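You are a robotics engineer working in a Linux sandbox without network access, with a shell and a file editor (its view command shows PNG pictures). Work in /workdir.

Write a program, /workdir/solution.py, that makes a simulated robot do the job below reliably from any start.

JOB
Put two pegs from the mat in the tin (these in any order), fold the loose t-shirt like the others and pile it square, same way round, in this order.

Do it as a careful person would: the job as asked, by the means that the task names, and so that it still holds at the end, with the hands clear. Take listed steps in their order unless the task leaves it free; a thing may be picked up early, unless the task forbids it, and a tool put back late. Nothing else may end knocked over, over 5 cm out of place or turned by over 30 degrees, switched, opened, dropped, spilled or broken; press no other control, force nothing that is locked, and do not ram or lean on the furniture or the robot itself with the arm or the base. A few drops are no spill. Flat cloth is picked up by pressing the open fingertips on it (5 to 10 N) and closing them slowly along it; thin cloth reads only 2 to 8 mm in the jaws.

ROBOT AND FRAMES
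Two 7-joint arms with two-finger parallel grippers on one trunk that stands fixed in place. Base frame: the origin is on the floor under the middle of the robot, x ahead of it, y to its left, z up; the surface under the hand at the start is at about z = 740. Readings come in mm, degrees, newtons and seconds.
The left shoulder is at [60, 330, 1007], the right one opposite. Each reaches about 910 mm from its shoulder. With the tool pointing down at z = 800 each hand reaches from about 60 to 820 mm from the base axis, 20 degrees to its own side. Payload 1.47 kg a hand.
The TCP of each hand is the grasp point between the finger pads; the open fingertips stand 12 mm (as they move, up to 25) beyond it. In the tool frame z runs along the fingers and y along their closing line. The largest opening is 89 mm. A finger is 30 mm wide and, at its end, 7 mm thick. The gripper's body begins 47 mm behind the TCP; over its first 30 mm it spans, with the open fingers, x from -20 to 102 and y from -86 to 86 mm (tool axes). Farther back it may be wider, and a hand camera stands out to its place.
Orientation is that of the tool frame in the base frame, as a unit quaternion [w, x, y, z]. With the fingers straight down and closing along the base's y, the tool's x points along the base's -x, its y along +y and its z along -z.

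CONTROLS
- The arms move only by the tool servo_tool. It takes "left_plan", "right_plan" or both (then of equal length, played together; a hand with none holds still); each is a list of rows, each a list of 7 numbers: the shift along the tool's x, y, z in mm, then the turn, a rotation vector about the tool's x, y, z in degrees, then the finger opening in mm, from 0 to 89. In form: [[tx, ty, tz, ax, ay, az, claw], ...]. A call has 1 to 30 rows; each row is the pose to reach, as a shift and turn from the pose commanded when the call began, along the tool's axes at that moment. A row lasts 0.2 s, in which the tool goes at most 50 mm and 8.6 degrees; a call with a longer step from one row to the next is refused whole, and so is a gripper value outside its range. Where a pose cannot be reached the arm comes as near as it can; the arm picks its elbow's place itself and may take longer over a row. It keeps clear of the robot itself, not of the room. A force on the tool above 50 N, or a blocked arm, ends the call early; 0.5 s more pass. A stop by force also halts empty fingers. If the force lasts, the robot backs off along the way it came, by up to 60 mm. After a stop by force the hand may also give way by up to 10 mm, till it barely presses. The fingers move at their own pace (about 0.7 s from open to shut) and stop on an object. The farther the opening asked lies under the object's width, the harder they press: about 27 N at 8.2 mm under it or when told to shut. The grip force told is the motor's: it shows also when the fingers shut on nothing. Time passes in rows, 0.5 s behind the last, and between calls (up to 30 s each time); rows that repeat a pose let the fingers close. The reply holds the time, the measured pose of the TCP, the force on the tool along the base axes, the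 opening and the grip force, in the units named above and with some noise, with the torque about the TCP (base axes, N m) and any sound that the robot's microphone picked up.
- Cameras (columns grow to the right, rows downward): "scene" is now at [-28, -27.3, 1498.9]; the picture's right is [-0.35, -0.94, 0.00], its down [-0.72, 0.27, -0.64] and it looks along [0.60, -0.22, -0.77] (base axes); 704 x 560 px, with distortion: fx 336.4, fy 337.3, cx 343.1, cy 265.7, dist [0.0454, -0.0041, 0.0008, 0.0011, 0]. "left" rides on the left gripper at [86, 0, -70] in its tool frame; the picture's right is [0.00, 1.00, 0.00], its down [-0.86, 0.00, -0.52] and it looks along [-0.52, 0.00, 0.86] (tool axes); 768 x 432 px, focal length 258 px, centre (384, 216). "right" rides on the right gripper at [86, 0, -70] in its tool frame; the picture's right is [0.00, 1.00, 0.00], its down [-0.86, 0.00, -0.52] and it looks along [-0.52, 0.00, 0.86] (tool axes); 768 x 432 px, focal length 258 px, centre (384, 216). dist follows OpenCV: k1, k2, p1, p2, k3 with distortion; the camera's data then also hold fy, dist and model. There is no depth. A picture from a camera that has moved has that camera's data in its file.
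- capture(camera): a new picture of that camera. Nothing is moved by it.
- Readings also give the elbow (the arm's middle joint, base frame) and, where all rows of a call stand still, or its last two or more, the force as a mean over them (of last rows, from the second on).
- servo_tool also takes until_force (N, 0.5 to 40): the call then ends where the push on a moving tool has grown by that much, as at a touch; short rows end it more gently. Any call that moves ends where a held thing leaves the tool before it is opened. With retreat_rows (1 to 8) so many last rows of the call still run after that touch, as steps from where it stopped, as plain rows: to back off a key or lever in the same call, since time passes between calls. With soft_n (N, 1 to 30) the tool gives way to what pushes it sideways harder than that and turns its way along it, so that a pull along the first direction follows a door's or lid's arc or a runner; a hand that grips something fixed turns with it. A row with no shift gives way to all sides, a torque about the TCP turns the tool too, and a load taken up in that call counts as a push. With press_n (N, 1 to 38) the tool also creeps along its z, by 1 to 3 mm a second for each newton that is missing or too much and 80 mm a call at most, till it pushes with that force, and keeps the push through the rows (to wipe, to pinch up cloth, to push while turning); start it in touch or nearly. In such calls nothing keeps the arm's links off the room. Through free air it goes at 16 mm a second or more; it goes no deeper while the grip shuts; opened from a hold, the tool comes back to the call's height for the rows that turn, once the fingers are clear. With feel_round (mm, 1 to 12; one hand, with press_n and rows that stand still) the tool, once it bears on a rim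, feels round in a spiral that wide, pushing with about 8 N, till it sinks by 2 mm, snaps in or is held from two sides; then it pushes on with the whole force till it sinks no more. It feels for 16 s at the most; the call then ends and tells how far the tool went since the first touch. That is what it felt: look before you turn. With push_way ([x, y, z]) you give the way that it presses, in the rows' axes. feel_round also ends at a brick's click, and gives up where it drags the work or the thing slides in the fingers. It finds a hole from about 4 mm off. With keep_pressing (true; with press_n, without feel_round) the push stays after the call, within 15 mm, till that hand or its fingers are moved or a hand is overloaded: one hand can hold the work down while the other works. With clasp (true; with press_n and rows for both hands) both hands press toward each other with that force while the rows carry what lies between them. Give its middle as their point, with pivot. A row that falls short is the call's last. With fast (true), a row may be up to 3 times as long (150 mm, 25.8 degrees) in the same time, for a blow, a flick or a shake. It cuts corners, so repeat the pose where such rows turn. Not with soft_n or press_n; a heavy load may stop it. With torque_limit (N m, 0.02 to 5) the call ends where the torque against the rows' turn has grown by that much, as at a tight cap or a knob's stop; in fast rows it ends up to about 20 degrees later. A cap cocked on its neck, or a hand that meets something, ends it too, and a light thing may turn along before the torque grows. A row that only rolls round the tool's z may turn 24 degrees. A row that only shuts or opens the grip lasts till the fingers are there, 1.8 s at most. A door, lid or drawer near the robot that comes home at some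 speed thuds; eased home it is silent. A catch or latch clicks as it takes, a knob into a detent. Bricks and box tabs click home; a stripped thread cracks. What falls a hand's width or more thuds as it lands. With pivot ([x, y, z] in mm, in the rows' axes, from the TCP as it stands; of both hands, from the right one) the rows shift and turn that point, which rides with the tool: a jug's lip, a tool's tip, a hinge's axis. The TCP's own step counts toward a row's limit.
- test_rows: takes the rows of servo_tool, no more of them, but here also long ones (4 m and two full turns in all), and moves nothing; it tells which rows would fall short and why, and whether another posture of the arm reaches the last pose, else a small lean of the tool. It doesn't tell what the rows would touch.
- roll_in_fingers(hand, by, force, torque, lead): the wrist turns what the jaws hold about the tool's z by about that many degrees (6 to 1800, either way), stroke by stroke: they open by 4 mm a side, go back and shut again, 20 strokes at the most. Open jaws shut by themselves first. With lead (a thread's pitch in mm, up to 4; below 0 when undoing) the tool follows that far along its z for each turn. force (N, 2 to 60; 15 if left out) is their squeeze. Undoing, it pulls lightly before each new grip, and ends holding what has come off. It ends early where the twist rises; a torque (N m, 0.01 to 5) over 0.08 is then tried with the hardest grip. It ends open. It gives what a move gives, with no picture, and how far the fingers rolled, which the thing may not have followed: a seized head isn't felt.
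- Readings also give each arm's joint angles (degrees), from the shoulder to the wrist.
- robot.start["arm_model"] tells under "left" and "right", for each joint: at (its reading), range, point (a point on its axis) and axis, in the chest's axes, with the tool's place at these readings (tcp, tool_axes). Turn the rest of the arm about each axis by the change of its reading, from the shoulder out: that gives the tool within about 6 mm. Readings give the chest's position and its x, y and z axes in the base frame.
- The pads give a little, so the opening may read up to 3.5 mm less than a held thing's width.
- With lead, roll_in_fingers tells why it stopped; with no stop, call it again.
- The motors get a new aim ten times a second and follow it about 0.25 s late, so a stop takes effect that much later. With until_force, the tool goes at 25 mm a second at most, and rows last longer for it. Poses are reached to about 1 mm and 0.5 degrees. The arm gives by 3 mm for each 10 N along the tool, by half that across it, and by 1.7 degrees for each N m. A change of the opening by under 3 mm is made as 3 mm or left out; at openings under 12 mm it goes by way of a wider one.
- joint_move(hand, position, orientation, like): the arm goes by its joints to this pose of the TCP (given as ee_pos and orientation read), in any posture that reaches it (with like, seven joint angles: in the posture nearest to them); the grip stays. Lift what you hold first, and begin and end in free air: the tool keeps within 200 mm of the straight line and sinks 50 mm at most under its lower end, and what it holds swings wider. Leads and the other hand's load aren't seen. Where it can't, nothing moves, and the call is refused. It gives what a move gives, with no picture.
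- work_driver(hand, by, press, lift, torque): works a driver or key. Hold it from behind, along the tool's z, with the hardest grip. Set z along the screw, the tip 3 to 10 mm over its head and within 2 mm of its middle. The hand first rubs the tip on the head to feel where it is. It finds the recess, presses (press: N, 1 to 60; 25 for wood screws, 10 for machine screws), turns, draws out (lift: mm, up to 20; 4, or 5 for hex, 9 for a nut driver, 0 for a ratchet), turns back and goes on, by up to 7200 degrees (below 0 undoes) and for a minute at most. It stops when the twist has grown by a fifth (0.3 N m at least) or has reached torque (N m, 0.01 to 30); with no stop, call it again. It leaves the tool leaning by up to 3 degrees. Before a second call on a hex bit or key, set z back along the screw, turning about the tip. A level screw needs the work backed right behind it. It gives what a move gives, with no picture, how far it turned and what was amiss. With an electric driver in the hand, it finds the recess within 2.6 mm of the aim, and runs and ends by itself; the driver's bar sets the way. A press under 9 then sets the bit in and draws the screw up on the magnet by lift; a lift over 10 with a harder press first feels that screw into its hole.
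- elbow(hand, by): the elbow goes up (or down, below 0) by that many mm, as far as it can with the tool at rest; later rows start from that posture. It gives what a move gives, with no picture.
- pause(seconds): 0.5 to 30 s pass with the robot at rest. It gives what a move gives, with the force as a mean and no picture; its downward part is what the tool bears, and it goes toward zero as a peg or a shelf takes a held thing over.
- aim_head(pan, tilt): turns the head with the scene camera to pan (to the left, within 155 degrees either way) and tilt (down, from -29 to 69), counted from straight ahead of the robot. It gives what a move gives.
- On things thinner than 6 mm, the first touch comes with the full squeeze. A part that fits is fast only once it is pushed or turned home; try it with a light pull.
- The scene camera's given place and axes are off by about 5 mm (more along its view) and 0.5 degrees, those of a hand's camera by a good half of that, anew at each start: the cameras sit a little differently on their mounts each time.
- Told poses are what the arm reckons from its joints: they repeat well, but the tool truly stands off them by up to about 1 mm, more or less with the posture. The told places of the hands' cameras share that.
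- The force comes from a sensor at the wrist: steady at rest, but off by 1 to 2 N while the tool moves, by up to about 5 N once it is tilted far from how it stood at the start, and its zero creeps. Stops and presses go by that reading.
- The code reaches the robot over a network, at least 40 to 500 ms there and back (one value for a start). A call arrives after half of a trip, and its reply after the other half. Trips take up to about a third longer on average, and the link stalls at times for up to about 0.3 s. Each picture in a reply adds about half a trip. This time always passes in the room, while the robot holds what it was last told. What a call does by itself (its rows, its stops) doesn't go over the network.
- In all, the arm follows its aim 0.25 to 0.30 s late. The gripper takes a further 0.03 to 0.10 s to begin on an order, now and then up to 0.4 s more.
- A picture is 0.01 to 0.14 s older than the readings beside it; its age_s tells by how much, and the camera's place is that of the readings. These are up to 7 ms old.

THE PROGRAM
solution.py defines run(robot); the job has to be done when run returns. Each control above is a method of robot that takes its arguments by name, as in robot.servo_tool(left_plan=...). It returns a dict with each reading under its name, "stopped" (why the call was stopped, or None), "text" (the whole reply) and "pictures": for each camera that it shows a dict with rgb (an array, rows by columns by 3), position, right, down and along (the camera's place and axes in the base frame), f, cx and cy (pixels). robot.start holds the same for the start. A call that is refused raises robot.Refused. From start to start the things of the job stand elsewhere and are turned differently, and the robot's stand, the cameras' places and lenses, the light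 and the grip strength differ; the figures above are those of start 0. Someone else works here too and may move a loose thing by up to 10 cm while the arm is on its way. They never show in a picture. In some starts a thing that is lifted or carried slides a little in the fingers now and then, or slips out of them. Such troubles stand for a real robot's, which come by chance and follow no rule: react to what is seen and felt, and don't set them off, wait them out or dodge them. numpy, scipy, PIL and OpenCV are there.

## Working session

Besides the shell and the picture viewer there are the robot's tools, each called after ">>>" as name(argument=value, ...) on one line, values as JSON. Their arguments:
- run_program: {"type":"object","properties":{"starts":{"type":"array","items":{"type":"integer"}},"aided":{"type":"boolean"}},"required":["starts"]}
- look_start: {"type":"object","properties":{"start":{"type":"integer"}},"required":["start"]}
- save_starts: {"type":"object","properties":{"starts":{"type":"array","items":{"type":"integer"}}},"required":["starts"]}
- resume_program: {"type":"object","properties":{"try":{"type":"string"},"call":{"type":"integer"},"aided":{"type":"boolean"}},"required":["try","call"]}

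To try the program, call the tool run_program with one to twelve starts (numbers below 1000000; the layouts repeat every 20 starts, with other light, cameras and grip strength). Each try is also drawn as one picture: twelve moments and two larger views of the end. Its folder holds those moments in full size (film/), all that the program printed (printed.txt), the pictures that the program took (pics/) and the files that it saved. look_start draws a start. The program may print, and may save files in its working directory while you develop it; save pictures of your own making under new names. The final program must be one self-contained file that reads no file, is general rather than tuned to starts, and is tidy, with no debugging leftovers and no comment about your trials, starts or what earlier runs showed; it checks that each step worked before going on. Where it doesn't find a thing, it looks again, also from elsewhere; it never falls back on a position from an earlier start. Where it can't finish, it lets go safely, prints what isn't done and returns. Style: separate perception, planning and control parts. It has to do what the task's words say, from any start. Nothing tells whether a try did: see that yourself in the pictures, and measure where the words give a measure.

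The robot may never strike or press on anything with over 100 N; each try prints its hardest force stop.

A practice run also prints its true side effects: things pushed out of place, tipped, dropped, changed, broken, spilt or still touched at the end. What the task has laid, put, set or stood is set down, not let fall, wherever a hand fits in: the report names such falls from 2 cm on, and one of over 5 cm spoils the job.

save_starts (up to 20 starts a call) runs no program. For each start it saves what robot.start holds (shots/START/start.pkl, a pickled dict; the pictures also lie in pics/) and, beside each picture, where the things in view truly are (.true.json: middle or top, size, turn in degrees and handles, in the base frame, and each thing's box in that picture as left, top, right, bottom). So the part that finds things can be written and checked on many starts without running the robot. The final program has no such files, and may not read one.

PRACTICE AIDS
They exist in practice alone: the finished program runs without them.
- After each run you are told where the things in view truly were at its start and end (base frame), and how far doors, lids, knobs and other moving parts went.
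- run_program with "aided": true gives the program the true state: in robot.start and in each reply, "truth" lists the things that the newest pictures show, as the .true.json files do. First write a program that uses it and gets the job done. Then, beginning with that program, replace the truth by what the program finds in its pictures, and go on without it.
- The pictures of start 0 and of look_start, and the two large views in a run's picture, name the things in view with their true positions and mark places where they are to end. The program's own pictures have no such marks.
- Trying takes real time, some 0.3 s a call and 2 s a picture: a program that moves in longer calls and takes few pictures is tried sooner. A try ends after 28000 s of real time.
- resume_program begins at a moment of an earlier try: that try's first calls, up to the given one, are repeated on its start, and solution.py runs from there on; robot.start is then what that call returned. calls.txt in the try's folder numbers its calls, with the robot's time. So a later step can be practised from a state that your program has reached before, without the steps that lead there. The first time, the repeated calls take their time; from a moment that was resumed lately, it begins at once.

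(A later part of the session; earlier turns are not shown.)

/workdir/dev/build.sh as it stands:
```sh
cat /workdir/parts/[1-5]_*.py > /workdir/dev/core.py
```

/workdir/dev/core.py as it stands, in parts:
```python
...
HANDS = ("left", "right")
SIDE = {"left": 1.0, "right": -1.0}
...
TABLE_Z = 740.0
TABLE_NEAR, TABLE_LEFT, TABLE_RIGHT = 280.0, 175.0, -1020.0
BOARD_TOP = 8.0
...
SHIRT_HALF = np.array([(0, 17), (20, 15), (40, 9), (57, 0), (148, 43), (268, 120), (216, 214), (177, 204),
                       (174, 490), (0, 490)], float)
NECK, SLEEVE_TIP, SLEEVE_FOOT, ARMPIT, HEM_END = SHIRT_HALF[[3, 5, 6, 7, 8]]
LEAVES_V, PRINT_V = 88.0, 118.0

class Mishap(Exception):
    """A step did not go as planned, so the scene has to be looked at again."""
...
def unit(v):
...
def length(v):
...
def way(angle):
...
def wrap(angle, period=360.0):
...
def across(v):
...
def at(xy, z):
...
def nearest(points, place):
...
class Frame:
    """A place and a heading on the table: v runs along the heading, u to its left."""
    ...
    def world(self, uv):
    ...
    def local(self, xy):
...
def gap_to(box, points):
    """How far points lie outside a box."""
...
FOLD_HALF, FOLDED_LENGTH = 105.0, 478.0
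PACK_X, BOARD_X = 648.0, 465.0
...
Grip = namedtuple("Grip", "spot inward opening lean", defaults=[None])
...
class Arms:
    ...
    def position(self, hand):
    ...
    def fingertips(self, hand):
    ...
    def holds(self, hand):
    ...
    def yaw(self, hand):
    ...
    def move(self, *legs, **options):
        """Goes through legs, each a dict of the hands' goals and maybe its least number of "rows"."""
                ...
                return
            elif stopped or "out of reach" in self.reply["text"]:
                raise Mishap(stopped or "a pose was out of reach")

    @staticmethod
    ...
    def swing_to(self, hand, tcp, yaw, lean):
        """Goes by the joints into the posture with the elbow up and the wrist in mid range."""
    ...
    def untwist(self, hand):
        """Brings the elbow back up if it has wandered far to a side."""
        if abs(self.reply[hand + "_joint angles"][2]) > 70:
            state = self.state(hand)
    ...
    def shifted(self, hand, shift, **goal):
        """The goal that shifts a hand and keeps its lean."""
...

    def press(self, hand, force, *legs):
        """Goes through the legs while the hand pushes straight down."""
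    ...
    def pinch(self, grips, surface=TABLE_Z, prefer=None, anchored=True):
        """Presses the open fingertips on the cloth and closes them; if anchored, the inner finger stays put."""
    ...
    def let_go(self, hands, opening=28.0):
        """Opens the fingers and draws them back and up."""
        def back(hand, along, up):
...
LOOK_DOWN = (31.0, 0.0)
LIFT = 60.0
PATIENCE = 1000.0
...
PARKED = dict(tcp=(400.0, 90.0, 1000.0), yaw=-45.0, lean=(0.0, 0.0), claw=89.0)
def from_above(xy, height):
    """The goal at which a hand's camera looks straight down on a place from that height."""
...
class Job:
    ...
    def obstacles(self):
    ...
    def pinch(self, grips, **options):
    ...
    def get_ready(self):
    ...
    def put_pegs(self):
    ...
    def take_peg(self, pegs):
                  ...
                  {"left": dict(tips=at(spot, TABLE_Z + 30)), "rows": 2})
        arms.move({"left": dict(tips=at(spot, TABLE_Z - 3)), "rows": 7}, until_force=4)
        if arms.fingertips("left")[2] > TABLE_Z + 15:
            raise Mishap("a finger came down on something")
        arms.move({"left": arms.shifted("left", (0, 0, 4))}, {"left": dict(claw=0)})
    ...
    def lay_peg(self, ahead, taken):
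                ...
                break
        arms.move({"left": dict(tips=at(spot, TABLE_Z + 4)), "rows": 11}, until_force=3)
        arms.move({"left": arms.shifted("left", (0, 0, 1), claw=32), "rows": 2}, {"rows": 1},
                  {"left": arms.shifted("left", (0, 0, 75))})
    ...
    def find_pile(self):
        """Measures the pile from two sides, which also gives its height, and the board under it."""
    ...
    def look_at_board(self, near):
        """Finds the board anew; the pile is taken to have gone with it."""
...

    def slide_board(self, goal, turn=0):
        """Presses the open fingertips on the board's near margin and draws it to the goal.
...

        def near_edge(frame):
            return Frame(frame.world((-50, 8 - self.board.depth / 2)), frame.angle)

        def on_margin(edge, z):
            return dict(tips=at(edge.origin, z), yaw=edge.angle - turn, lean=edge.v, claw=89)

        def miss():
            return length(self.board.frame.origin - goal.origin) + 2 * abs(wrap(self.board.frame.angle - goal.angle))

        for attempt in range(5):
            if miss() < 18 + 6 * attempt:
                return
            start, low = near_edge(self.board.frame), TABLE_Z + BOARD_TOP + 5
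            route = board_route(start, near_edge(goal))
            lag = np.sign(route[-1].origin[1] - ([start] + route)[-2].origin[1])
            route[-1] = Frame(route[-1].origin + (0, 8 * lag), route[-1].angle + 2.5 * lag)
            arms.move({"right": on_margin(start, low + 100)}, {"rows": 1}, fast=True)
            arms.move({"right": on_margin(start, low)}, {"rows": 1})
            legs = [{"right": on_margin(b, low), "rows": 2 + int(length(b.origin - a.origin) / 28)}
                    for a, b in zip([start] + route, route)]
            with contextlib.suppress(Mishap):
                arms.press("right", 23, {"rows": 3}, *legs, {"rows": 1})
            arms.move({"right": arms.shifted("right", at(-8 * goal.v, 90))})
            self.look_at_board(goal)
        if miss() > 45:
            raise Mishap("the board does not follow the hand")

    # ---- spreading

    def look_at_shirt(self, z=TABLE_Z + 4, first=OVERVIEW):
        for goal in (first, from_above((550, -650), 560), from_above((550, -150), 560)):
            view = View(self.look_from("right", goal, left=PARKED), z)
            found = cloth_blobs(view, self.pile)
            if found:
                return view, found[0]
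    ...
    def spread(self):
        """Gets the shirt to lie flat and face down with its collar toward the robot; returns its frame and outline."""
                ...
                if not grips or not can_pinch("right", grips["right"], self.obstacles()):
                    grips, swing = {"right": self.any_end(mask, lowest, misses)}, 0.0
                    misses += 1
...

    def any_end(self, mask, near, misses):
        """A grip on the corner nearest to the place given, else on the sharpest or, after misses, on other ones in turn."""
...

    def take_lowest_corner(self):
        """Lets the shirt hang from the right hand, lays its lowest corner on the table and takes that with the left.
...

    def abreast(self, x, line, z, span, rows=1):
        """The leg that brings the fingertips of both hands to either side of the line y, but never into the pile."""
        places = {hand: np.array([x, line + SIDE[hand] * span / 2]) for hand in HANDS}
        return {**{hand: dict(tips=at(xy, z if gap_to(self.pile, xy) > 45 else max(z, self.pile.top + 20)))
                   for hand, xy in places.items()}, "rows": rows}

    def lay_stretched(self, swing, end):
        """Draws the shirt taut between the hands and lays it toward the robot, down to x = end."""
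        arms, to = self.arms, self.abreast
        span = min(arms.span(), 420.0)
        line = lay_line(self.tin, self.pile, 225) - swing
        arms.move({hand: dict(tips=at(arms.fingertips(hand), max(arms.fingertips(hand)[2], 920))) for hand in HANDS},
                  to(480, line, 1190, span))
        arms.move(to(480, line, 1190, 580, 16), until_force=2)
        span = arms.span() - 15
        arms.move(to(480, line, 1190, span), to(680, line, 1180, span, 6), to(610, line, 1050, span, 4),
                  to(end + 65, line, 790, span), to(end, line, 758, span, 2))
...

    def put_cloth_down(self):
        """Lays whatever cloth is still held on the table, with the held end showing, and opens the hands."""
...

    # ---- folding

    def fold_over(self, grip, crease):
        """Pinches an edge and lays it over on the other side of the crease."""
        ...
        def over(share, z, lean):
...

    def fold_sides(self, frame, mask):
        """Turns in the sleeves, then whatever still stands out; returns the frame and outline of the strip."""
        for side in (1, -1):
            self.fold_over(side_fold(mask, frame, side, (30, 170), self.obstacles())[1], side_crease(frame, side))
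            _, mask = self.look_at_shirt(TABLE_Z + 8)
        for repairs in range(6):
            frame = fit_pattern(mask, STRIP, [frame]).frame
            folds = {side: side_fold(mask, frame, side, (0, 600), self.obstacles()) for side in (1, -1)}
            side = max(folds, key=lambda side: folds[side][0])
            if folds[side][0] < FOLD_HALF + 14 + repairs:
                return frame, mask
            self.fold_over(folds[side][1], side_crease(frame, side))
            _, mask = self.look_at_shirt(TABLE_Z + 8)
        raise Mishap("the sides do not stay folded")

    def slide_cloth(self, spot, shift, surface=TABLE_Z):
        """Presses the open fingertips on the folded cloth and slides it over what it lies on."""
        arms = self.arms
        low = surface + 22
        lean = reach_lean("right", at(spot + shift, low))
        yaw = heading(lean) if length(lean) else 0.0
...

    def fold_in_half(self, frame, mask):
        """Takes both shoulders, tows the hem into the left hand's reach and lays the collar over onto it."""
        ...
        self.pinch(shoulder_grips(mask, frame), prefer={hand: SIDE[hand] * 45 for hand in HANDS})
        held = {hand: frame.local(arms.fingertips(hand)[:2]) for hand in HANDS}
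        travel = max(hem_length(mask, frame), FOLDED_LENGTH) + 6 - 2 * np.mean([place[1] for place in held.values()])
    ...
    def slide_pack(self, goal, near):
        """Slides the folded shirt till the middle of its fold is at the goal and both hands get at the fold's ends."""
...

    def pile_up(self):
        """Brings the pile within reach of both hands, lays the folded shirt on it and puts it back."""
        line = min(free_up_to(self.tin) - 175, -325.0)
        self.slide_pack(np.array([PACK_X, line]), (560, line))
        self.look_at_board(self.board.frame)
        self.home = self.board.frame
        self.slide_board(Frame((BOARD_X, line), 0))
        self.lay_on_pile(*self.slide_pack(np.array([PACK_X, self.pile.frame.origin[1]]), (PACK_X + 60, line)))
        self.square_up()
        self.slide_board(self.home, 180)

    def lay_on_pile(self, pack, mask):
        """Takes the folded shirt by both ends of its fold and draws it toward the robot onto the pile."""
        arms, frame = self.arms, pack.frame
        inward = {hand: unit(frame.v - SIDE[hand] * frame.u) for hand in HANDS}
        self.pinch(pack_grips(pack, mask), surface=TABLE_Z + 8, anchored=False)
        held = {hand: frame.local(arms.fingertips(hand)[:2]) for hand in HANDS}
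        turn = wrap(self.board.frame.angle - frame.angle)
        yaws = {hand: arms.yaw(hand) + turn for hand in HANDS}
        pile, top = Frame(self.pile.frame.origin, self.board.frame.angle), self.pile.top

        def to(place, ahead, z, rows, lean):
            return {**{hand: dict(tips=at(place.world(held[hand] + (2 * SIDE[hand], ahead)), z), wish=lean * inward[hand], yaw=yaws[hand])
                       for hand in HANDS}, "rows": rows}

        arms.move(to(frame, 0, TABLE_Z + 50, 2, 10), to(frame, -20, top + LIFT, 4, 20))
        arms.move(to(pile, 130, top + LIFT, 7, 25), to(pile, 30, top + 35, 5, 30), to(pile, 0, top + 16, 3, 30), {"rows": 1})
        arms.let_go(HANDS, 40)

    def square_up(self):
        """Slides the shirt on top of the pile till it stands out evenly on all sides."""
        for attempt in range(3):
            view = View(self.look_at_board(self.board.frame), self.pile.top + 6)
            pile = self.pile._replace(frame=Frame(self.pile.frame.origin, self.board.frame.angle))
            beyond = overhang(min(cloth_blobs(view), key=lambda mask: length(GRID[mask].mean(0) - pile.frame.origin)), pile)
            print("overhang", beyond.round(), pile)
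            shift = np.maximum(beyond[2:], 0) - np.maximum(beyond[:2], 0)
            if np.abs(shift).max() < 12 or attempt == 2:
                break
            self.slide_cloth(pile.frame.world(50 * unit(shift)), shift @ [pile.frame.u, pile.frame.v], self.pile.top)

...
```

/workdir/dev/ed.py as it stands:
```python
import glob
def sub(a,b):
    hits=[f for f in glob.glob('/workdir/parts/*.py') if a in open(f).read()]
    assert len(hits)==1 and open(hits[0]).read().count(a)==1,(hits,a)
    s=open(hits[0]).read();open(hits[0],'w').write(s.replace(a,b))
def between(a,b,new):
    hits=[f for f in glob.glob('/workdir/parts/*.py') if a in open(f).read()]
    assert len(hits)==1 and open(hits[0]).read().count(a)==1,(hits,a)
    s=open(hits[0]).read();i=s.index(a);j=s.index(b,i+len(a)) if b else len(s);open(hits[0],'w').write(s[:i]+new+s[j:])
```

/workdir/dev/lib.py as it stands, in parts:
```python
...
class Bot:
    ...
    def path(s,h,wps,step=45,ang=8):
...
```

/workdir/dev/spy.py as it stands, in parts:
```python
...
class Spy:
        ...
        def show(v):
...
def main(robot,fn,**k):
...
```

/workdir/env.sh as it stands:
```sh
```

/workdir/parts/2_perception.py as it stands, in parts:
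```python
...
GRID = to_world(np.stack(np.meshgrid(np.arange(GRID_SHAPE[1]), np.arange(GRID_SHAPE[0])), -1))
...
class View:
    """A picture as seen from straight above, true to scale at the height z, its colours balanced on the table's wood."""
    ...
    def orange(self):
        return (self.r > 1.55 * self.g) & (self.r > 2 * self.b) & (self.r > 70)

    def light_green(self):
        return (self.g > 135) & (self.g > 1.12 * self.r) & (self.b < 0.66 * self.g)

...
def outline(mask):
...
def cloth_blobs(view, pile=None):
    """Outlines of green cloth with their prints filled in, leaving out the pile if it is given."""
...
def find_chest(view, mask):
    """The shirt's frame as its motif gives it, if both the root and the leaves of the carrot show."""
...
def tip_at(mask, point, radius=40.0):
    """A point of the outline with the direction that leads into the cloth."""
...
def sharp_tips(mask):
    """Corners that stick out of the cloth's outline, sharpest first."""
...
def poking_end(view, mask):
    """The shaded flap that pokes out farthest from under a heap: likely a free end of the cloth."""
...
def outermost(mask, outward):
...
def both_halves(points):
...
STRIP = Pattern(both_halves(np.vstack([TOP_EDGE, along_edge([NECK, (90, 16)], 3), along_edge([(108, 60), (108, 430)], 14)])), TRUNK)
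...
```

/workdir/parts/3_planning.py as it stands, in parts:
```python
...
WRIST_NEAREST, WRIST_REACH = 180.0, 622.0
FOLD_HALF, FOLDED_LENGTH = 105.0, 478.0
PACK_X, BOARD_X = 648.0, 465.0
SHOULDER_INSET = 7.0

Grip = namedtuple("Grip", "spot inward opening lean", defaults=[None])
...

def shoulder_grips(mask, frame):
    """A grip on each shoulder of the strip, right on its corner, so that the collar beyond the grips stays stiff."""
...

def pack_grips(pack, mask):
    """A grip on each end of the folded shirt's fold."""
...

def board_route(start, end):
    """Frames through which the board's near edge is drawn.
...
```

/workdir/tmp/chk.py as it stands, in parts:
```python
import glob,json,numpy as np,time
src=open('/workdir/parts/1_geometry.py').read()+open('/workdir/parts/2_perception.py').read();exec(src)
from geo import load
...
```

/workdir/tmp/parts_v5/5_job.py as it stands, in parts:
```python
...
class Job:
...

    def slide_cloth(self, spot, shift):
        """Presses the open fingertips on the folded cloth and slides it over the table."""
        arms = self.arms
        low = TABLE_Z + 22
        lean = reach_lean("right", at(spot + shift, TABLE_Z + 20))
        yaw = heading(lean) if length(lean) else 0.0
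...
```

```bash
cd /workdir; . ./env.sh; cat > tmp/e2.py <<'E'
from ed import sub, between
sub('(self.r > 1.55 * self.g) & (self.r > 2 * self.b) & (self.r > 70)','(self.r > 1.38 * self.g) & (self.r > 2.25 * self.b) & (self.r > 70)')
sub('(self.g > 135) & (self.g > 1.12 * self.r) & (self.b < 0.66 * self.g)','(self.g > 132) & (self.g > 1.02 * self.r) & (self.b < 0.71 * self.g)')
sub('LEAVES_V, PRINT_V = 88.0, 118.0','LEAVES_V, PRINT_V = 84.0, 118.0')
sub('FOLD_HALF, FOLDED_LENGTH = 105.0, 478.0','FOLD_HALF, FOLDED_LENGTH = 102.0, 478.0')
sub('SHOULDER_INSET = 7.0\n','')
between('def shoulder_grips(','def pack_grips(','''def shoulder_grips(mask, frame, inset):
    """A grip on the edge of each shoulder, so near the collar that no cloth beyond the grips can flap over."""
    grips = {}
    for hand, side in SIDE.items():
        slope = unit(SHIRT_HALF[4] - NECK) * (side, 1)
        edge = nearest(outline(mask), frame.world(NECK * (side, 1) + 26 * slope))
        inward = unit(frame.world(side * across(slope)) - frame.origin)
        grips[hand] = Grip(edge + inset * inward, inward, 26.0, -12 * side * across(inward))
    return grips


''')
sub('''def board_route(''','''def hem_corner_grip(mask, frame, side, obstacles):
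    """A grip on the side seam just above the hem."""
    u, v = frame.local(outermost(mask, frame.v + side * frame.u))
    grips = [Grip(frame.world((u - side * inset, v - 20)), -side * frame.u, 26.0) for inset in (13, 25, 37)]
    return next((grip for grip in grips if can_pinch("right", grip, obstacles)), grips[0])


def board_route(''')
# control
sub('''            elif stopped or "out of reach" in self.reply["text"]:
                raise Mishap(stopped or "a pose was out of reach")
''','''            elif stopped:
                raise Mishap(stopped)
            elif "out of reach" in self.reply["text"] and any(length(part[-1][hand][:3] - self.position(hand)) > 20 for hand in hands):
                raise Mishap("a pose was out of reach")
''')
sub('''[2]) > 70:''','''[2]) > 38:''')
sub('''    def press(self, hand, force, *legs):''','''    def touch(self, hand, depth, force):
        """Lowers a hand by that much at most, till it meets something; returns the height of its fingertips."""
        self.move({hand: self.shifted(hand, (0, 0, -depth)), "rows": math.ceil(depth / 5)}, until_force=force)
        return self.fingertips(hand)[2]

    def press(self, hand, force, *legs):''')
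sub('''        arms.move({"left": dict(tips=at(spot, TABLE_Z - 3)), "rows": 7}, until_force=4)
        if arms.fingertips("left")[2] > TABLE_Z + 15:
''','''        if arms.touch("left", 33, 4) > TABLE_Z + 15:
''')
sub('''        arms.move({"left": dict(tips=at(spot, TABLE_Z + 4)), "rows": 11}, until_force=3)
''','''        arms.touch("left", height - TABLE_Z - 4, 3)
''')
# board
between('''        def near_edge(frame):''','''    # ---- spreading''','''        def near_edge(frame):
            return Frame(frame.world((-50, inset - self.board.depth / 2)), frame.angle)

        def on_margin(edge, z):
            return dict(tips=at(edge.origin, z), yaw=edge.angle - turn, lean=edge.v, claw=89)

        def miss():
            return length(self.board.frame.origin - goal.origin) + 2 * abs(wrap(self.board.frame.angle - goal.angle))

        inset, low = 6.0, TABLE_Z + BOARD_TOP + 3
        for attempt in range(7):
            if miss() < 18 + 4 * attempt:
                return
            start = near_edge(self.board.frame)
            route = board_route(start, near_edge(goal))
            lag = np.sign(route[-1].origin[1] - ([start] + route)[-2].origin[1])
            route[-1] = Frame(route[-1].origin + (0, 8 * lag), route[-1].angle + 2.5 * lag)
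            arms.move({"right": on_margin(start, self.pile.top + 80)}, {"rows": 1}, fast=True)
            arms.untwist("right")
            arms.move({"right": on_margin(start, self.pile.top + 14)}, {"rows": 1})
            if arms.touch("right", self.pile.top + 14 - low, 6) > low + 12:
                inset -= 4
            else:
                legs = [{"right": on_margin(b, low), "rows": 2 + int(length(b.origin - a.origin) / 28)}
                        for a, b in zip([start] + route, route)]
                with contextlib.suppress(Mishap):
                    arms.press("right", 23, {"rows": 2}, *legs, {"rows": 1})
                inset = min(inset + 2, 8.0)
            arms.move({"right": arms.shifted("right", at(-8 * goal.v, 100))})
            self.look_at_board(goal)
        if miss() > 45:
            raise Mishap("the board does not follow the hand")

''')
# spreading
sub('''self.any_end(mask, lowest, misses)}''','''self.any_end(view, mask, lowest, misses)}''')
between('''    def any_end(''','''    def take_lowest_corner''','''    def any_end(self, view, mask, near, misses):
        """A grip on the corner nearest to the place given, else on a flap or, after misses, on the sharpest corners in turn."""
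        if near is not None:
            grips = [tip_grip(tip_at(mask, nearest(outline(mask), near)), 14, 30)]
        else:
            flap = poking_end(view, mask)
            grips = [tip_grip((flap, unit(GRID[mask].mean(0) - flap)), 3, 25)] + [tip_grip(tip, 14, 30) for tip in sharp_tips(mask)]
        grips = [grip for grip in grips + [Grip(GRID[mask].mean(0), way(90), 40)] if can_pinch("right", grip, self.obstacles())]
        if not grips:
            raise Mishap("no end of the shirt can be reached")
        return grips[0 if near is not None else misses % min(len(grips), 4)]

''')
sub('''to(680, line, 1180, span, 6), to(610, line, 1050, span, 4),''','''to(705, line, 1170, span, 6), to(645, line, 1060, span, 4),''')
between('''    def abreast(''','''    def lay_stretched(''','''    def abreast(self, x, line, z, span, rows=1):
        """The leg that brings the fingertips of both hands to either side of the line y, but never into the pile.

        Close to its shoulder the right hand points back, which keeps its elbow away from the left arm.
        """
        leg = {"rows": rows}
        for hand in HANDS:
            xy = np.array([x, line + SIDE[hand] * span / 2])
            leg[hand] = dict(tips=at(xy, z if gap_to(self.pile, xy) > 45 else max(z, self.pile.top + 20)))
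        if z > 1000:
            leg["right"]["wish"] = np.array([-20.0, 10.0]) * np.clip((480 - x) / 240, 0, 1)
        return leg

''')
between('''    def put_cloth_down(''','''    # ---- folding''','''    def withdraw(self, hand):
        """Opens a hand and takes it out of the way."""
        arms, goal = self.arms, PARKED if hand == "left" else from_above((500, -620), 460)
        with contextlib.suppress(Mishap):
            arms.move({hand: dict(claw=40)}, {hand: arms.shifted(hand, (0, 0, max(900 - arms.position(hand)[2], 0)))})
        try:
            arms.move({hand: goal}, fast=True)
        except Mishap:
            with contextlib.suppress(arms.robot.Refused):
                arms.swing_to(hand, goal["tcp"], goal["yaw"], goal["lean"])

    def put_cloth_down(self):
        """Lays whatever cloth is still held up on the table, with the held end showing, and withdraws the hands."""
        arms = self.arms
        lifted = [hand for hand in HANDS if arms.holds(hand)
                  and (arms.fingertips(hand)[2] > TABLE_Z + 120 or arms.fingertips(hand)[0] < TABLE_NEAR + 20)]
        keeper = lifted[-1] if lifted else None
        for hand in HANDS:
            if hand != keeper:
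                self.withdraw(hand)
        if keeper:
            line = min(free_up_to(self.tin) - 150, -320.0)
            with contextlib.suppress(Mishap):
                arms.move({keeper: dict(tips=at(arms.fingertips(keeper), max(arms.fingertips(keeper)[2], 1000)))},
                          {keeper: dict(tips=np.array([560, line, 1230]))})
                arms.move({keeper: dict(tips=np.array([590, line, 1000]))}, {keeper: dict(tips=np.array([380, line, TABLE_Z + 40]))})
            self.withdraw(keeper)

''')
# folding
between('''    def fold_sides(''','''    def slide_cloth(''','''    def fold_sides(self, frame, mask):
        """Turns in the hem's corners, the sleeves, then whatever still stands out; returns the strip's frame and outline."""
        for side in (1, -1):
            self.fold_over(hem_corner_grip(mask, frame, side, self.obstacles()), side_crease(frame, side))
            _, mask = self.look_at_shirt(TABLE_Z + 6)
            self.fold_over(side_fold(mask, frame, side, (30, 170), self.obstacles())[1], side_crease(frame, side))
            _, mask = self.look_at_shirt(TABLE_Z + 6)
        for repairs in range(5):
            frame = fit_pattern(mask, STRIP, [frame]).frame
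            folds = {side: side_fold(mask, frame, side, (0, 600), self.obstacles()) for side in (1, -1)}
            side = max(folds, key=lambda side: folds[side][0])
            if folds[side][0] < FOLD_HALF + 19 + repairs:
                return frame, mask
            self.fold_over(folds[side][1], side_crease(frame, side))
            _, mask = self.look_at_shirt(TABLE_Z + 8)
        raise Mishap("the sides do not stay folded")

''')
sub('''    def slide_cloth(self, spot, shift, surface=TABLE_Z):
        """Presses the open fingertips on the folded cloth and slides it over what it lies on."""
        arms = self.arms
        low = surface + 22
''','''    def slide_cloth(self, spot, shift):
        """Presses the open fingertips on the folded cloth and slides it over the table."""
        arms = self.arms
        low = TABLE_Z + 22
''')
between('''    def fold_in_half(''','''        held = {hand: frame.local''','''    def take_shoulders(self, frame, mask):
        """Pinches both shoulders, once they lie far enough on the table; returns the strip's frame and outline."""
        inset = 5.0
        for _ in range(5):
            short = TABLE_NEAR - 4 - frame.world(both_halves([NECK]))[:, 0].min()
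            if short > 0:
                self.slide_cloth(frame.world((0, HEM_END[1] - 50)), (short + 20) * frame.v)
                frame = Frame(frame.world((0, short + 15)), frame.angle)
            else:
                try:
                    self.pinch(shoulder_grips(mask, frame, inset), prefer={hand: SIDE[hand] * 65 for hand in HANDS})
                    return frame, mask
                except Mishap as mishap:
                    print("Taking the shoulders again:", mishap)
                    self.arms.let_go(HANDS)
                    inset += 5
            _, mask = self.look_at_shirt(TABLE_Z + 6)
            frame = fit_pattern(mask, STRIP, [frame]).frame
        raise Mishap("the shoulders cannot be taken")

    def fold_in_half(self, frame, mask):
        """Takes both shoulders, tows the hem into the left hand's reach and lays the collar over onto it."""
        arms = self.arms
        frame, mask = self.take_shoulders(frame, mask)
''')
between('''    def pile_up(''',None,'''    def pile_up(self):
        """Brings the pile within reach of both hands, lays the folded shirt on it and puts the pile back."""
        line = min(free_up_to(self.tin) - 175, -325.0)
        self.slide_pack(np.array([PACK_X, line]), (560, line))
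        self.look_at_board(self.board.frame)
        self.home = self.board.frame
        try:
            self.slide_board(Frame((BOARD_X, line), 0), 0)
            self.lay_on_pile(self.take_pack())
        except Mishap as mishap:
            print("The shirt did not get onto the pile:", mishap)
            self.lower_hands()
        self.look_at_board(self.board.frame)
        self.slide_board(self.home, 180)

    def take_pack(self):
        """Pinches both ends of the folded shirt's fold; returns the shirt's frame."""
        goal = np.array([PACK_X, self.pile.frame.origin[1]])
        for _ in range(3):
            pack, mask = self.slide_pack(goal, goal + (60, 0))
            try:
                self.pinch(pack_grips(pack, mask), surface=TABLE_Z + 8, anchored=False)
                return pack.frame
            except Mishap as mishap:
                print("Taking the folded shirt again:", mishap)
                self.arms.let_go(HANDS, 44)
        raise Mishap("the folded shirt cannot be taken")

    def lay_on_pile(self, frame):
        """Lifts the folded shirt till it hangs, so that it does not drag the pile, and lays it down toward the robot."""
        arms = self.arms
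        inward = {hand: unit(frame.v - SIDE[hand] * frame.u) for hand in HANDS}
        held = {hand: frame.local(arms.fingertips(hand)[:2]) for hand in HANDS}
        turn = wrap(self.board.frame.angle - frame.angle)
        yaws = {hand: arms.yaw(hand) + turn for hand in HANDS}
        pile, top = Frame(self.pile.frame.origin, self.board.frame.angle), self.pile.top

        def to(place, ahead, z, rows, lean):
            return {**{hand: dict(tips=at(place.world(held[hand] + (SIDE[hand], ahead)), z), wish=lean * inward[hand], yaw=yaws[hand])
                       for hand in HANDS}, "rows": rows}

        arms.move(to(frame, 0, TABLE_Z + 50, 2, 10), to(frame, -40, top + LIFT, 7, 20), to(pile, LIFT - 10, top + LIFT, 5, 20))
        arms.move(to(pile, 62, top + 85, 6, 25), to(pile, 22, top + 45, 3, 30), to(pile, 0, top + 16, 3, 30), {"rows": 1})
        arms.let_go(HANDS, 40)

    def lower_hands(self):
        """Lets go of the cloth just above the pile."""
        arms = self.arms
        for hand in HANDS:
            if arms.holds(hand):
                with contextlib.suppress(Mishap):
                    arms.move({hand: dict(tips=at(arms.fingertips(hand), min(arms.fingertips(hand)[2], self.pile.top + 35)))})
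        for hand in HANDS:
            self.withdraw(hand)

    def check_pile(self):
        """Makes sure that the shirt lies on the pile, neat and square."""
        view = View(self.look_at_board(self.board.frame), self.pile.top + 6)
        pile = self.pile._replace(frame=Frame(self.pile.frame.origin, self.board.frame.angle))
        fault = pile_fault(view, min(cloth_blobs(view), key=lambda mask: length(GRID[mask].mean(0) - pile.frame.origin)), pile)
        if fault:
            raise Mishap("the shirt lies badly on the pile: " + fault)

    def has_time(self):
        return self.arms.reply["time"] < PATIENCE

    def run(self):
        self.get_ready()
        if not self.put_pegs():
            print("Not done: the pegs are not both in the tin.")
        if not self.find_pile():
            return
        self.fold_in_half(*self.fold_sides(*self.spread()))
        self.pile_up()
        self.check_pile()


def run(robot):
    Job(robot).run()
''')
sub('LIFT = 60.0','LIFT = 180.0')
sub('def slide_board(self, goal, turn=0):','def slide_board(self, goal, turn):')
s=open('/workdir/parts/2_perception.py').read()
s=s.rstrip('\n')+'''


def pile_fault(view, mask, pile):
    """What is wrong with the shirt on top of the pile, if anything."""
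    if overhang(mask, pile).max() > 28:
        return "it hangs over the pile's edge"
    chest = find_chest(view, mask)
    if chest is None or abs(wrap(chest.angle - pile.frame.angle - 180)) > 20:
        return "it is not the same way round"
    return None


'''
open('/workdir/parts/2_perception.py','w').write(s)
E
python3 tmp/e2.py; sh dev/build.sh; cat tmp/d2.py tmp/d3.py dev/dry.py dev/fake.py
```

```text
from dry import *
import sys
def exp(sp,core):
    r=sp.r;job=core.Job(sp);job.get_ready();job.pile=Pile(Frame((561,-826),0),210,234,789);job.tin=Box(Frame((570,-30),0),122,122)
    job.board=Box(Frame((567,-823),ANG),250,310)
    fl=Frame((X,Y),1)
    a=FULL.copy();a[:,0]=np.minimum(a[:,0],107);b=a.copy();b[:,0]=np.maximum(b[:,0],-107)
    pack=lambda x,y:pic(poly(Frame((x,y),0),[(-107,0),(107,0),(107,244),(-107,244)]))
    core.pack_fault=lambda *a:None;job.square_up=lambda:None;r.q=[pic(poly(fl,FULL)),pic(poly(fl,a)),pic(poly(fl,b)),pack(440,Y),pack(650,-303)]
    def lab(near):
        job.look_from("right", from_above(near.origin + (-30,0), 480), left=PARKED)
        old,new,pile=job.board.frame,near,job.pile.frame
        job.pile=job.pile._replace(frame=Frame(new.world(old.local(pile.origin)),0));job.board=job.board._replace(frame=near)
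    job.look_at_board=lab
    flat=job.spread();job.fold_in_half(*job.fold_sides(*flat));job.pile_up()
X,Y,ANG=map(float,sys.argv[1:4])
spy.main(F(1),exp,scene=False);show()
from dry import *
import sys
def exp(sp,core):
    r=sp.r;job=core.Job(sp);job.get_ready();job.pile=Pile(Frame((561,-826),0),210,234,789);job.tin=Box(Frame((570,float(sys.argv[1])),0),122,122)
    job.pinch({'right':Grip(np.array([360.,-620]),way(0),30),'left':Grip(np.array([610.,-230]),way(-60),30)})
    job.lay_stretched(15,290)
    job.pinch({'right':Grip(np.array([360.,-420]),way(0),30)})
    r.q=[pic(poly(Frame((470,-480),90),[(-50,0),(50,0),(0,120)]))]
    print(job.take_lowest_corner())
    job.pinch({'left':Grip(np.array([460.,-320]),way(0),30)})
    job.arms.move({'left':dict(tips=np.array([400,-200,1100.]))})
    job.put_cloth_down()
    job.pinch({'right':Grip(np.array([460.,-320]),way(0),30)})
    job.arms.move({'right':dict(tips=np.array([400,-400,1100.]))})
    job.put_cloth_down()
spy.main(F(1),exp,scene=False);show()
"""kinematic dry run with drawn shirts"""
import os,sys,numpy as np,cv2
os.makedirs('/workdir/tmp/start1',exist_ok=True);os.chdir('/workdir/tmp/start1');open('log.txt','w')
import fake,spy,core
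from core import *
from geo import load
def poly(fr,pts):
    m=np.zeros(GRID_SHAPE,np.uint8);cv2.fillPoly(m,[np.round(to_cells(fr.world(pts))).astype(np.int32)],1);return m>0
FULL=np.vstack([SHIRT_HALF,SHIRT_HALF[::-1]*[-1,1]])
def pic(mask,motif=None,eye=(420,-400,1300)):
    im=np.zeros(GRID_SHAPE+(3,),np.uint8);im[:]=(200,160,110);im[mask]=(70,110,80)
    if motif is not None: cv2.circle(im,tuple(to_cells(motif).astype(int).tolist()),8,(230,110,40),-1)
    c=to_cells(eye[:2]);return dict(rgb=im,position=np.array(eye,float),right=np.array([0,-1.,0]),down=np.array([-1.,0,0]),along=np.array([0,0,-1.]),f=(eye[2]-744)/2,cx=c[0],cy=c[1])
class F(fake.Fake):
    q=[]
    def capture(s,camera): return {'pictures':{camera:s.q.pop(0) if len(s.q)>1 else s.q[0]}}
def show():
    for l in open('log.txt'):
        if 'pic ' not in l: print(l[:230].rstrip().replace('F [0.0,0.0,0.0] ','').replace('F [0.0,0.0,0.1] ',''))
import pickle,numpy as np,json,os,sys
from scipy.spatial.transform import Rotation as Rot
from lib import Arm
class Fake:
    """kinematic stand-in that only checks the rows"""
    class Refused(Exception): pass
    def __init__(s,n=0):
        s.start=pickle.load(open(f'/workdir/shots/{n}/start.pkl','rb'));s.start['truth']=json.load(open(f'/workdir/shots/{n}/pics/000_right.true.json'))['things']
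        s.d=dict(s.start);s.A={h:Arm(s.start['arm_model'][h]) for h in('left','right')}
    def setp(s,h,p,R,q0=None):
        q,e=s.A[h].ik(p,R,np.array(s.d[h+'_joint angles'])*[1,1,.7,1,1,1,1] if q0 is None else q0,60)
        if e>3: s.d['text']+=f'\n{h} out of reach {e:.0f} at {p.round()}'
        x,y,z,w=Rot.from_matrix(R).as_quat();s.d[h+'_ee_pos']=list(p);s.d[h+'_orientation']=[w,x,y,z];s.d[h+'_joint angles']=list(q)
    def servo_tool(s,left_plan=None,right_plan=None,**k):
        s.d=dict(s.d);s.d['text']='';sc=3 if k.get('fast') else 1
        for h,pl in(('left',left_plan),('right',right_plan)):
            if pl is None: continue
            assert 1<=len(pl)<=30
            w,x,y,z=s.d[h+'_orientation'];R=Rot.from_quat([x,y,z,w]).as_matrix();p=np.array(s.d[h+'_ee_pos']);pr=np.zeros(7)
            for r in np.array(pl):
                assert np.linalg.norm(r[:3]-pr[:3])<=50*sc,(r,pr)
                assert np.degrees((Rot.from_rotvec(r[3:6],degrees=True)*Rot.from_rotvec(pr[3:6],degrees=True).inv()).magnitude())<=8.6*sc,(r,pr)
                s.setp(h,p+R@r[:3],R@Rot.from_rotvec(r[3:6],degrees=True).as_matrix());pr=r
            s.d[h+'_finger_gap']=max(3,r[6])
        s.d['time']=round(s.d['time']+0.7+0.2*len(left_plan or right_plan),1);return s.d
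    def joint_move(s,hand,position,orientation,like=None):
        s.d=dict(s.d);w,x,y,z=orientation;s.setp(hand,np.array(position),Rot.from_quat([x,y,z,w]).as_matrix(),like);return s.d
    def capture(s,camera): return s.start
```

```bash
cd /workdir; . ./env.sh; python3 - <<'E'
from ed import *
sub('arms.press("right", 23, {"rows": 2}','arms.press("right", 23, {"rows": 3}')
E
sh dev/build.sh; cd tmp; sed -i 's/r.q=\[pic(poly(fl,FULL)),pic(poly(fl,a)),pic(poly(fl,b)),/r.q=[pic(poly(fl,FULL)),pic(poly(fl,FULL)),pic(poly(fl,a)),pic(poly(fl,a)),pic(poly(fl,b)),/' d2.py; python3 d2.py 290 -345 -20 | cut -c1-200
```

```text
[0|0.0|c1] joint l [400,90,1000] gap 88.8 q [35,-11,0,124,0,68,-10];
[0|0.0|c2] joint r [380,-400,1200] gap 88.8 q [-13,-49,-3,129,6,70,-16];
[0|1.3|c3] spread.look_at_shirt 3 fast l [400,90,1000] gap 89.0 q [35,-11,0,124,0,68,-10]; r [380,-400,1200] gap 89.0 q [-13,-49,-3,129,6,70,-16];
[0|1.3|c4]   = find_hem F(290,-344,1.0)
[0|1.3|c4]   = find_body F(289,-345,1.0)
[0|1.3|c4]   = is_face_up False
[0|3.0|c5] pinch.pinch 5 fast r [758,-177,843] gap 26.0 q [6,54,13,58,-13,63,17];
[0|4.3|c6] pinch.pinch 3 r [758,-177,773] gap 26.0 q [8,59,8,61,-10,55,16];
[0|6.4|c7] pinch.press 7 press_n r [758,-190,773] gap 3 q [10,58,3,62,-5,54,13];
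[0|8.7|c8] fold_sides.fold_over 8 r [760,-293,780] gap 3 q [-16,61,16,61,26,60,-22];
[0|10.0|c9] fold_over.let_go 3 r [756,-321,845] gap 22.0 q [-15,55,10,60,30,68,-23];
[0|11.9|c10] fold_sides.look_at_shirt 6 fast l [400,90,1000] gap 89.0 q [35,-11,0,124,0,68,-10]; r [380,-400,1200] gap 89.0 q [-19,-49,0,129,11,71,-20];
[0|11.9|c11]   = side_fold (266.8,([408.3, -92.0],[0.0, -1.0],26.0,None))
[0|13.6|c12] pinch.pinch 5 fast r [408,-92,841] gap 26.0 q [-8,3,42,137,-3,41,36];
[0|14.9|c13] pinch.pinch 3 r [408,-92,771] gap 26.0 q [9,14,24,139,-11,29,42];
[0|17.0|c14] pinch.press 7 press_n r [409,-105,771] gap 3 q [23,12,9,141,-4,28,35];
[0|19.7|c15] fold_sides.fold_over 10 r [414,-391,780] gap 3 q [-8,13,-18,138,43,56,-60];
[0|21.0|c16] fold_over.let_go 3 r [414,-419,845] gap 22.0 q [-16,5,-14,134,34,65,-53];
[0|22.7|c17] fold_sides.look_at_shirt 5 fast l [400,90,1000] gap 89.0 q [35,-11,0,124,0,68,-10]; r [380,-400,1200] gap 89.0 q [-23,-49,2,129,13,71,-22];
[0|24.4|c19] pinch.pinch 5 fast r [761,-495,843] gap 26.0 q [-16,56,4,55,-2,64,-14];
[0|25.7|c20] pinch.pinch 3 r [761,-495,773] gap 26.0 q [-15,61,3,57,-1,56,-14];
[0|27.8|c21] pinch.press 7 press_n r [761,-482,773] gap 3 q [-13,60,1,59,0,55,-14];
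[0|30.1|c22] fold_sides.fold_over 8 r [761,-380,780] gap 3 q [13,63,-14,58,-27,63,19];
[0|31.4|c23] fold_over.let_go 3 r [758,-352,845] gap 22.0 q [13,57,-8,57,-30,71,19];
[0|33.3|c24] fold_sides.look_at_shirt 6 fast l [400,90,1000] gap 89.0 q [35,-11,0,124,0,68,-10]; r [380,-400,1200] gap 89.0 q [4,-50,-11,129,-6,70,-5];
[0|33.3|c25]   = side_fold (265.3,([415.7, -592.0],[-0.0, 1.0],26.0,None))
[0|34.8|c26] pinch.pinch 4 fast r [416,-592,841] gap 26.0 q [-5,7,-32,133,5,42,-41];
[0|36.1|c27] pinch.pinch 3 r [416,-592,771] gap 26.0 q [-17,16,-18,135,10,30,-45];
[0|38.2|c28] pinch.press 7 press_n r [415,-579,771] gap 3 q [-27,14,-7,136,4,29,-39];
[1|40.7|c29] fold_sides.fold_over 9 r [410,-296,780] gap 3 q [3,11,18,142,-47,53,58];
[1|42.0|c30] fold_over.let_go 3 r [410,-268,845] gap 22.0 q [13,2,15,139,-36,62,50];
[1|43.7|c31] fold_sides.look_at_shirt 5 fast l [400,90,1000] gap 89.0 q [35,-11,0,124,0,68,-10]; r [380,-400,1200] gap 89.0 q [13,-52,-15,129,-13,71,1];
[1|43.7|c32]   = side_fold (107.9,([554.3, -248.2],[0.0, -1.0],26.0,None))
[1|43.7|c32]   = side_fold (108.7,([555.7, -432.8],[-0.0, 1.0],26.0,None))
[1|43.7|c32]   = shoulder_grips {left:([310.6, -272.1],[0.9, -0.4],26.0,[-4.9, -10.9]),right:([310.5, -417.8],[0.9, 0.4],26.0,[-5.3, 10.8])}
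[1|45.6|c33] pinch.pinch 6 fast l [309,-275,844] gap 26.0 q [63,37,3,87,10,48,125]; r [309,-415,844] gap 26.0 q [-12,-23,-12,160,4,52,38];
[1|46.9|c34] pinch.pinch 3 l [309,-275,774] gap 26.0 q [63,44,3,89,11,40,123]; r [309,-415,774] gap 26.0 q [-14,-8,-9,163,11,35,31];
[1|49.0|c35] pinch.press 7 press_n l [321,-280,774] gap 3 q [64,46,1,85,13,42,121];
[1|51.1|c36] pinch.press 7 press_n r [321,-409,774] gap 3 q [-19,-7,-2,161,14,35,31];
[1|51.1|c36]   = left_reach 665.0
[1|52.8|c37] fold_in_half 5 l [229,-278,785] gap 3 q [73,35,1,108,15,19,126]; r [229,-415,785] gap 3 q [-33,-21,-8,172,16,47,11];
[1|56.7|c38] fold_in_half 16 l [656,-262,783] gap 3 q [37,72,16,56,30,9,74]; r [664,-407,790] gap 3 q [-15,42,3,86,21,58,38];
[1|58.0|c39] fold_in_half.let_go 3 l [639,-229,840] gap 22.0 q [32,57,19,75,37,5,67]; r [664,-423,861] gap 22.0 q [-16,37,1,82,20,67,39];
[1|60.5|c40] look_at_pack.look_at_shirt 9 fast l [400,90,1000] gap 89.0 q [33,-11,2,124,0,68,-10]; r [522,-325,1076] gap 89.0 q [-5,-26,5,136,3,39,-2];
[1|60.5|c41]   = pack_grips {left:([454.7, -254.7],[0.7, 0.7],44.0,None),right:([454.7, -437.3],[-0.7, 0.7],44.0,None)}
[1|61.8|c42] slide_pack.slide_cloth 3 fast r [617,-346,843] gap 89.0 q [-5,16,3,125,0,21,-2];
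[1|62.9|c43] slide_pack.slide_cloth 2 r [617,-346,773] gap 89.0 q [-4,26,2,125,0,11,-2];
[1|67.4|c44] slide_cloth.press 19 press_n r [825,-325,773] gap 89.0 q [0,62,0,59,0,41,0];
[1|68.5|c45] slide_pack.slide_cloth 2 r [825,-325,843] gap 89.0 q [0,56,0,58,0,47,0];
[1|70.0|c46] look_at_pack.look_at_shirt 4 fast l [400,90,1000] gap 89.0 q [34,-11,1,124,0,68,-10]; r [700,-325,1076] gap 89.0 q [1,9,0,100,0,40,1];
[1|70.0|c47]   = pack_grips {left:([661.6, -213.6],[0.7, 0.7],44.0,None),right:([660.7, -395.3],[-0.7, 0.7],44.0,None)}
[1|71.9|c48] pile_up 6 fast l [400,90,1000] gap 89.0 q [35,-11,1,124,0,68,-10]; r [499,-823,1116] gap 89.0 q [-47,24,-13,70,33,72,-65];
[1|73.2|c50] pile_up.slide_board 3 fast r [410,-819,881] gap 89.0 q [-42,30,-15,92,9,59,-40];
[1|74.5|c51] pile_up.slide_board 3 r [410,-819,815] gap 89.0 q [-47,35,-9,95,8,50,-39];
[1|77.4|c52] slide_board.touch 11 until_force r [410,-819,763] gap 89.0 q [-53,40,-2,96,3,44,-36];
[1|82.9|c53] slide_board.press 24 press_n r [316,-367,763] gap 89.0 q [-17,-12,11,172,7,19,-16];
[1|84.2|c54] pile_up.slide_board 3 r [308,-367,863] gap 89.0 q [-14,-39,6,169,5,49,-15];
[1|85.7|c55] pile_up.slide_board 4 fast l [400,90,1000] gap 89.0 q [35,-11,0,124,0,68,-10]; r [397,-325,1116] gap 89.0 q [-9,-53,7,145,9,57,-6];
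[1|87.2|c57] look_at_pack.look_at_shirt 4 fast l [400,90,1000] gap 89.0 q [35,-11,0,124,0,68,-10]; r [670,-330,1076] gap 89.0 q [-8,3,8,107,-1,38,1];
[1|87.2|c58]   = pack_grips {left:([661.6, -213.6],[0.7, 0.7],44.0,None),right:([660.7, -395.3],[-0.7, 0.7],44.0,None)}
[1|88.5|c59] slide_pack.slide_cloth 3 fast r [824,-304,843] gap 89.0 q [-1,54,5,65,-6,41,5];
[1|89.6|c60] slide_pack.slide_cloth 2 r [824,-304,773] gap 89.0 q [0,60,3,65,-6,34,5];
[1|92.3|c61] slide_cloth.press 10 press_n r [827,-330,773] gap 89.0 q [-1,60,2,64,-3,35,1];
[1|93.4|c62] slide_pack.slide_cloth 2 r [827,-330,843] gap 89.0 q [-1,57,2,57,-2,48,1];
[1|94.9|c63] look_at_pack.look_at_shirt 4 fast l [400,90,1000] gap 89.0 q [35,-11,0,124,0,68,-10]; r [700,-330,1076] gap 89.0 q [-1,9,1,100,0,40,0];
[1|94.9|c64]   = pack_grips {left:([661.6, -213.6],[0.7, 0.7],44.0,None),right:([660.7, -395.3],[-0.7, 0.7],44.0,None)}
[1|96.2|c65] slide_pack.slide_cloth 3 fast r [824,-304,843] gap 89.0 q [2,53,1,65,-2,41,3];
[1|97.3|c66] slide_pack.slide_cloth 2 r [824,-304,773] gap 89.0 q [2,60,1,65,-2,34,3];
[1|100.0|c67] slide_cloth.press 10 press_n r [827,-330,773] gap 89.0 q [0,60,1,64,-1,35,1];
[1|101.1|c68] slide_pack.slide_cloth 2 r [827,-330,843] gap 89.0 q [0,57,1,57,-1,48,0];
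[1|102.6|c69] look_at_pack.look_at_shirt 4 fast l [400,90,1000] gap 89.0 q [35,-11,0,124,0,68,-10]; r [700,-330,1076] gap 89.0 q [-1,9,1,100,0,40,0];
[1|102.6|c70]   = pack_grips {left:([661.6, -213.6],[0.7, 0.7],44.0,None),right:([660.7, -395.3],[-0.7, 0.7],44.0,None)}
[1|102.6|c70]   = pack_grips {left:([661.6, -213.6],[0.7, 0.7],44.0,None),right:([660.7, -395.3],[-0.7, 0.7],44.0,None)}
[1|104.3|c71] pinch.pinch 5 fast l [659,-211,852] gap 44.0 q [41,57,2,63,1,27,-5]; r [661,-395,847] gap 44.0 q [-8,33,2,92,-2,55,-50];
[1|105.6|c72] pinch.pinch 3 l [659,-211,782] gap 44.0 q [41,64,1,62,2,21,-5]; r [661,-395,777] gap 44.0 q [-7,39,2,94,-1,47,-50];
[1|107.7|c73] pinch.press 7 press_n l [660,-210,782] gap 3 q [41,64,1,62,3,21,-6];
[1|109.8|c74] pinch.press 7 press_n r [660,-394,777] gap 3 q [-7,39,1,94,-1,47,-51];
[1|113.3|c75] pile_up.lay_on_pile 14 l [527,-238,992] gap 3 q [52,40,-1,62,-2,58,7]; r [517,-427,992] gap 3 q [-18,-8,-1,125,22,56,-75];
[1|116.6|c76] pile_up.lay_on_pile 13 l [354,-236,827] gap 3 q [72,30,-11,113,-25,10,43]; r [344,-430,827] gap 3 q [-27,-19,-7,165,48,38,-119];
[1|117.9|c77] lay_on_pile.let_go 3 l [338,-219,892] gap 40.0 q [70,18,-6,118,-26,17,42]; r [328,-446,892] gap 40.0 q [-37,-32,-6,163,35,53,-109];
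[1|119.6|c78] pile_up 5 fast l [400,90,1000] gap 89.0 q [42,-11,-6,124,-1,68,-9]; r [397,-325,1116] gap 89.0 q [-41,-60,24,143,36,67,-29];
[1|122.3|c80] pile_up.slide_board 10 fast r [316,-375,881] gap 89.0 q [-66,-62,54,161,49,74,129];
[1|122.3|c81] joint r [316,-375,881] gap 89.0 q [-10,-39,0,165,0,52,170];
[1|123.6|c82] pile_up.slide_board 3 r [316,-375,815] gap 89.0 q [-10,-27,0,171,0,35,170];
[2|126.5|c83] slide_board.touch 11 until_force r [316,-375,763] gap 89.0 q [-10,-12,0,172,1,19,170];
[2|132.0|c84] slide_board.press 24 press_n r [410,-827,763] gap 89.0 q [-52,41,-4,94,5,44,145];
[2|133.3|c85] pile_up.slide_board 3 r [402,-824,863] gap 89.0 q [-53,30,-3,93,3,56,145];
[2|136.4|c86] pile_up.slide_board 12 fast l [400,90,1000] gap 89.0 q [36,-11,-1,124,0,68,-10]; r [499,-823,1116] gap 89.0 q [-66,23,13,71,21,68,-60];
[2|136.4|c87] END
```

```bash
cd /workdir; . ./env.sh; (cd tmp; python3 d3.py -110 | grep -i "reach\|error\|Trace\|END"); cat > solution.py <<'E'
import sys
def exp(spy,core):
    real=core.pack_fault
    def fault(view,mask,pack,pile):
        spy.log('  FAULT',real(view,mask,pack,pile),spy.show(pack),core.overhang(mask,pack).round())
    core.pack_fault=fault
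    real2=core.pile_fault
    def fault2(view,mask,pile):
        spy.log('  PILE',real2(view,mask,pile),spy.show(pile),core.overhang(mask,pile).round(),spy.truth)
    core.pile_fault=fault2
    job=core.Job(spy)
    try: job.run()
    finally:
        spy.log('ALL',[(t['name'][:9],t.get('centre'),t.get('yaw')) for t in spy.all])
def run(robot):
    sys.path.insert(0,'/workdir/dev')
    import spy
    spy.main(robot,exp,limit=3300)
E
```

```text
[0|70.5|c38] END
```

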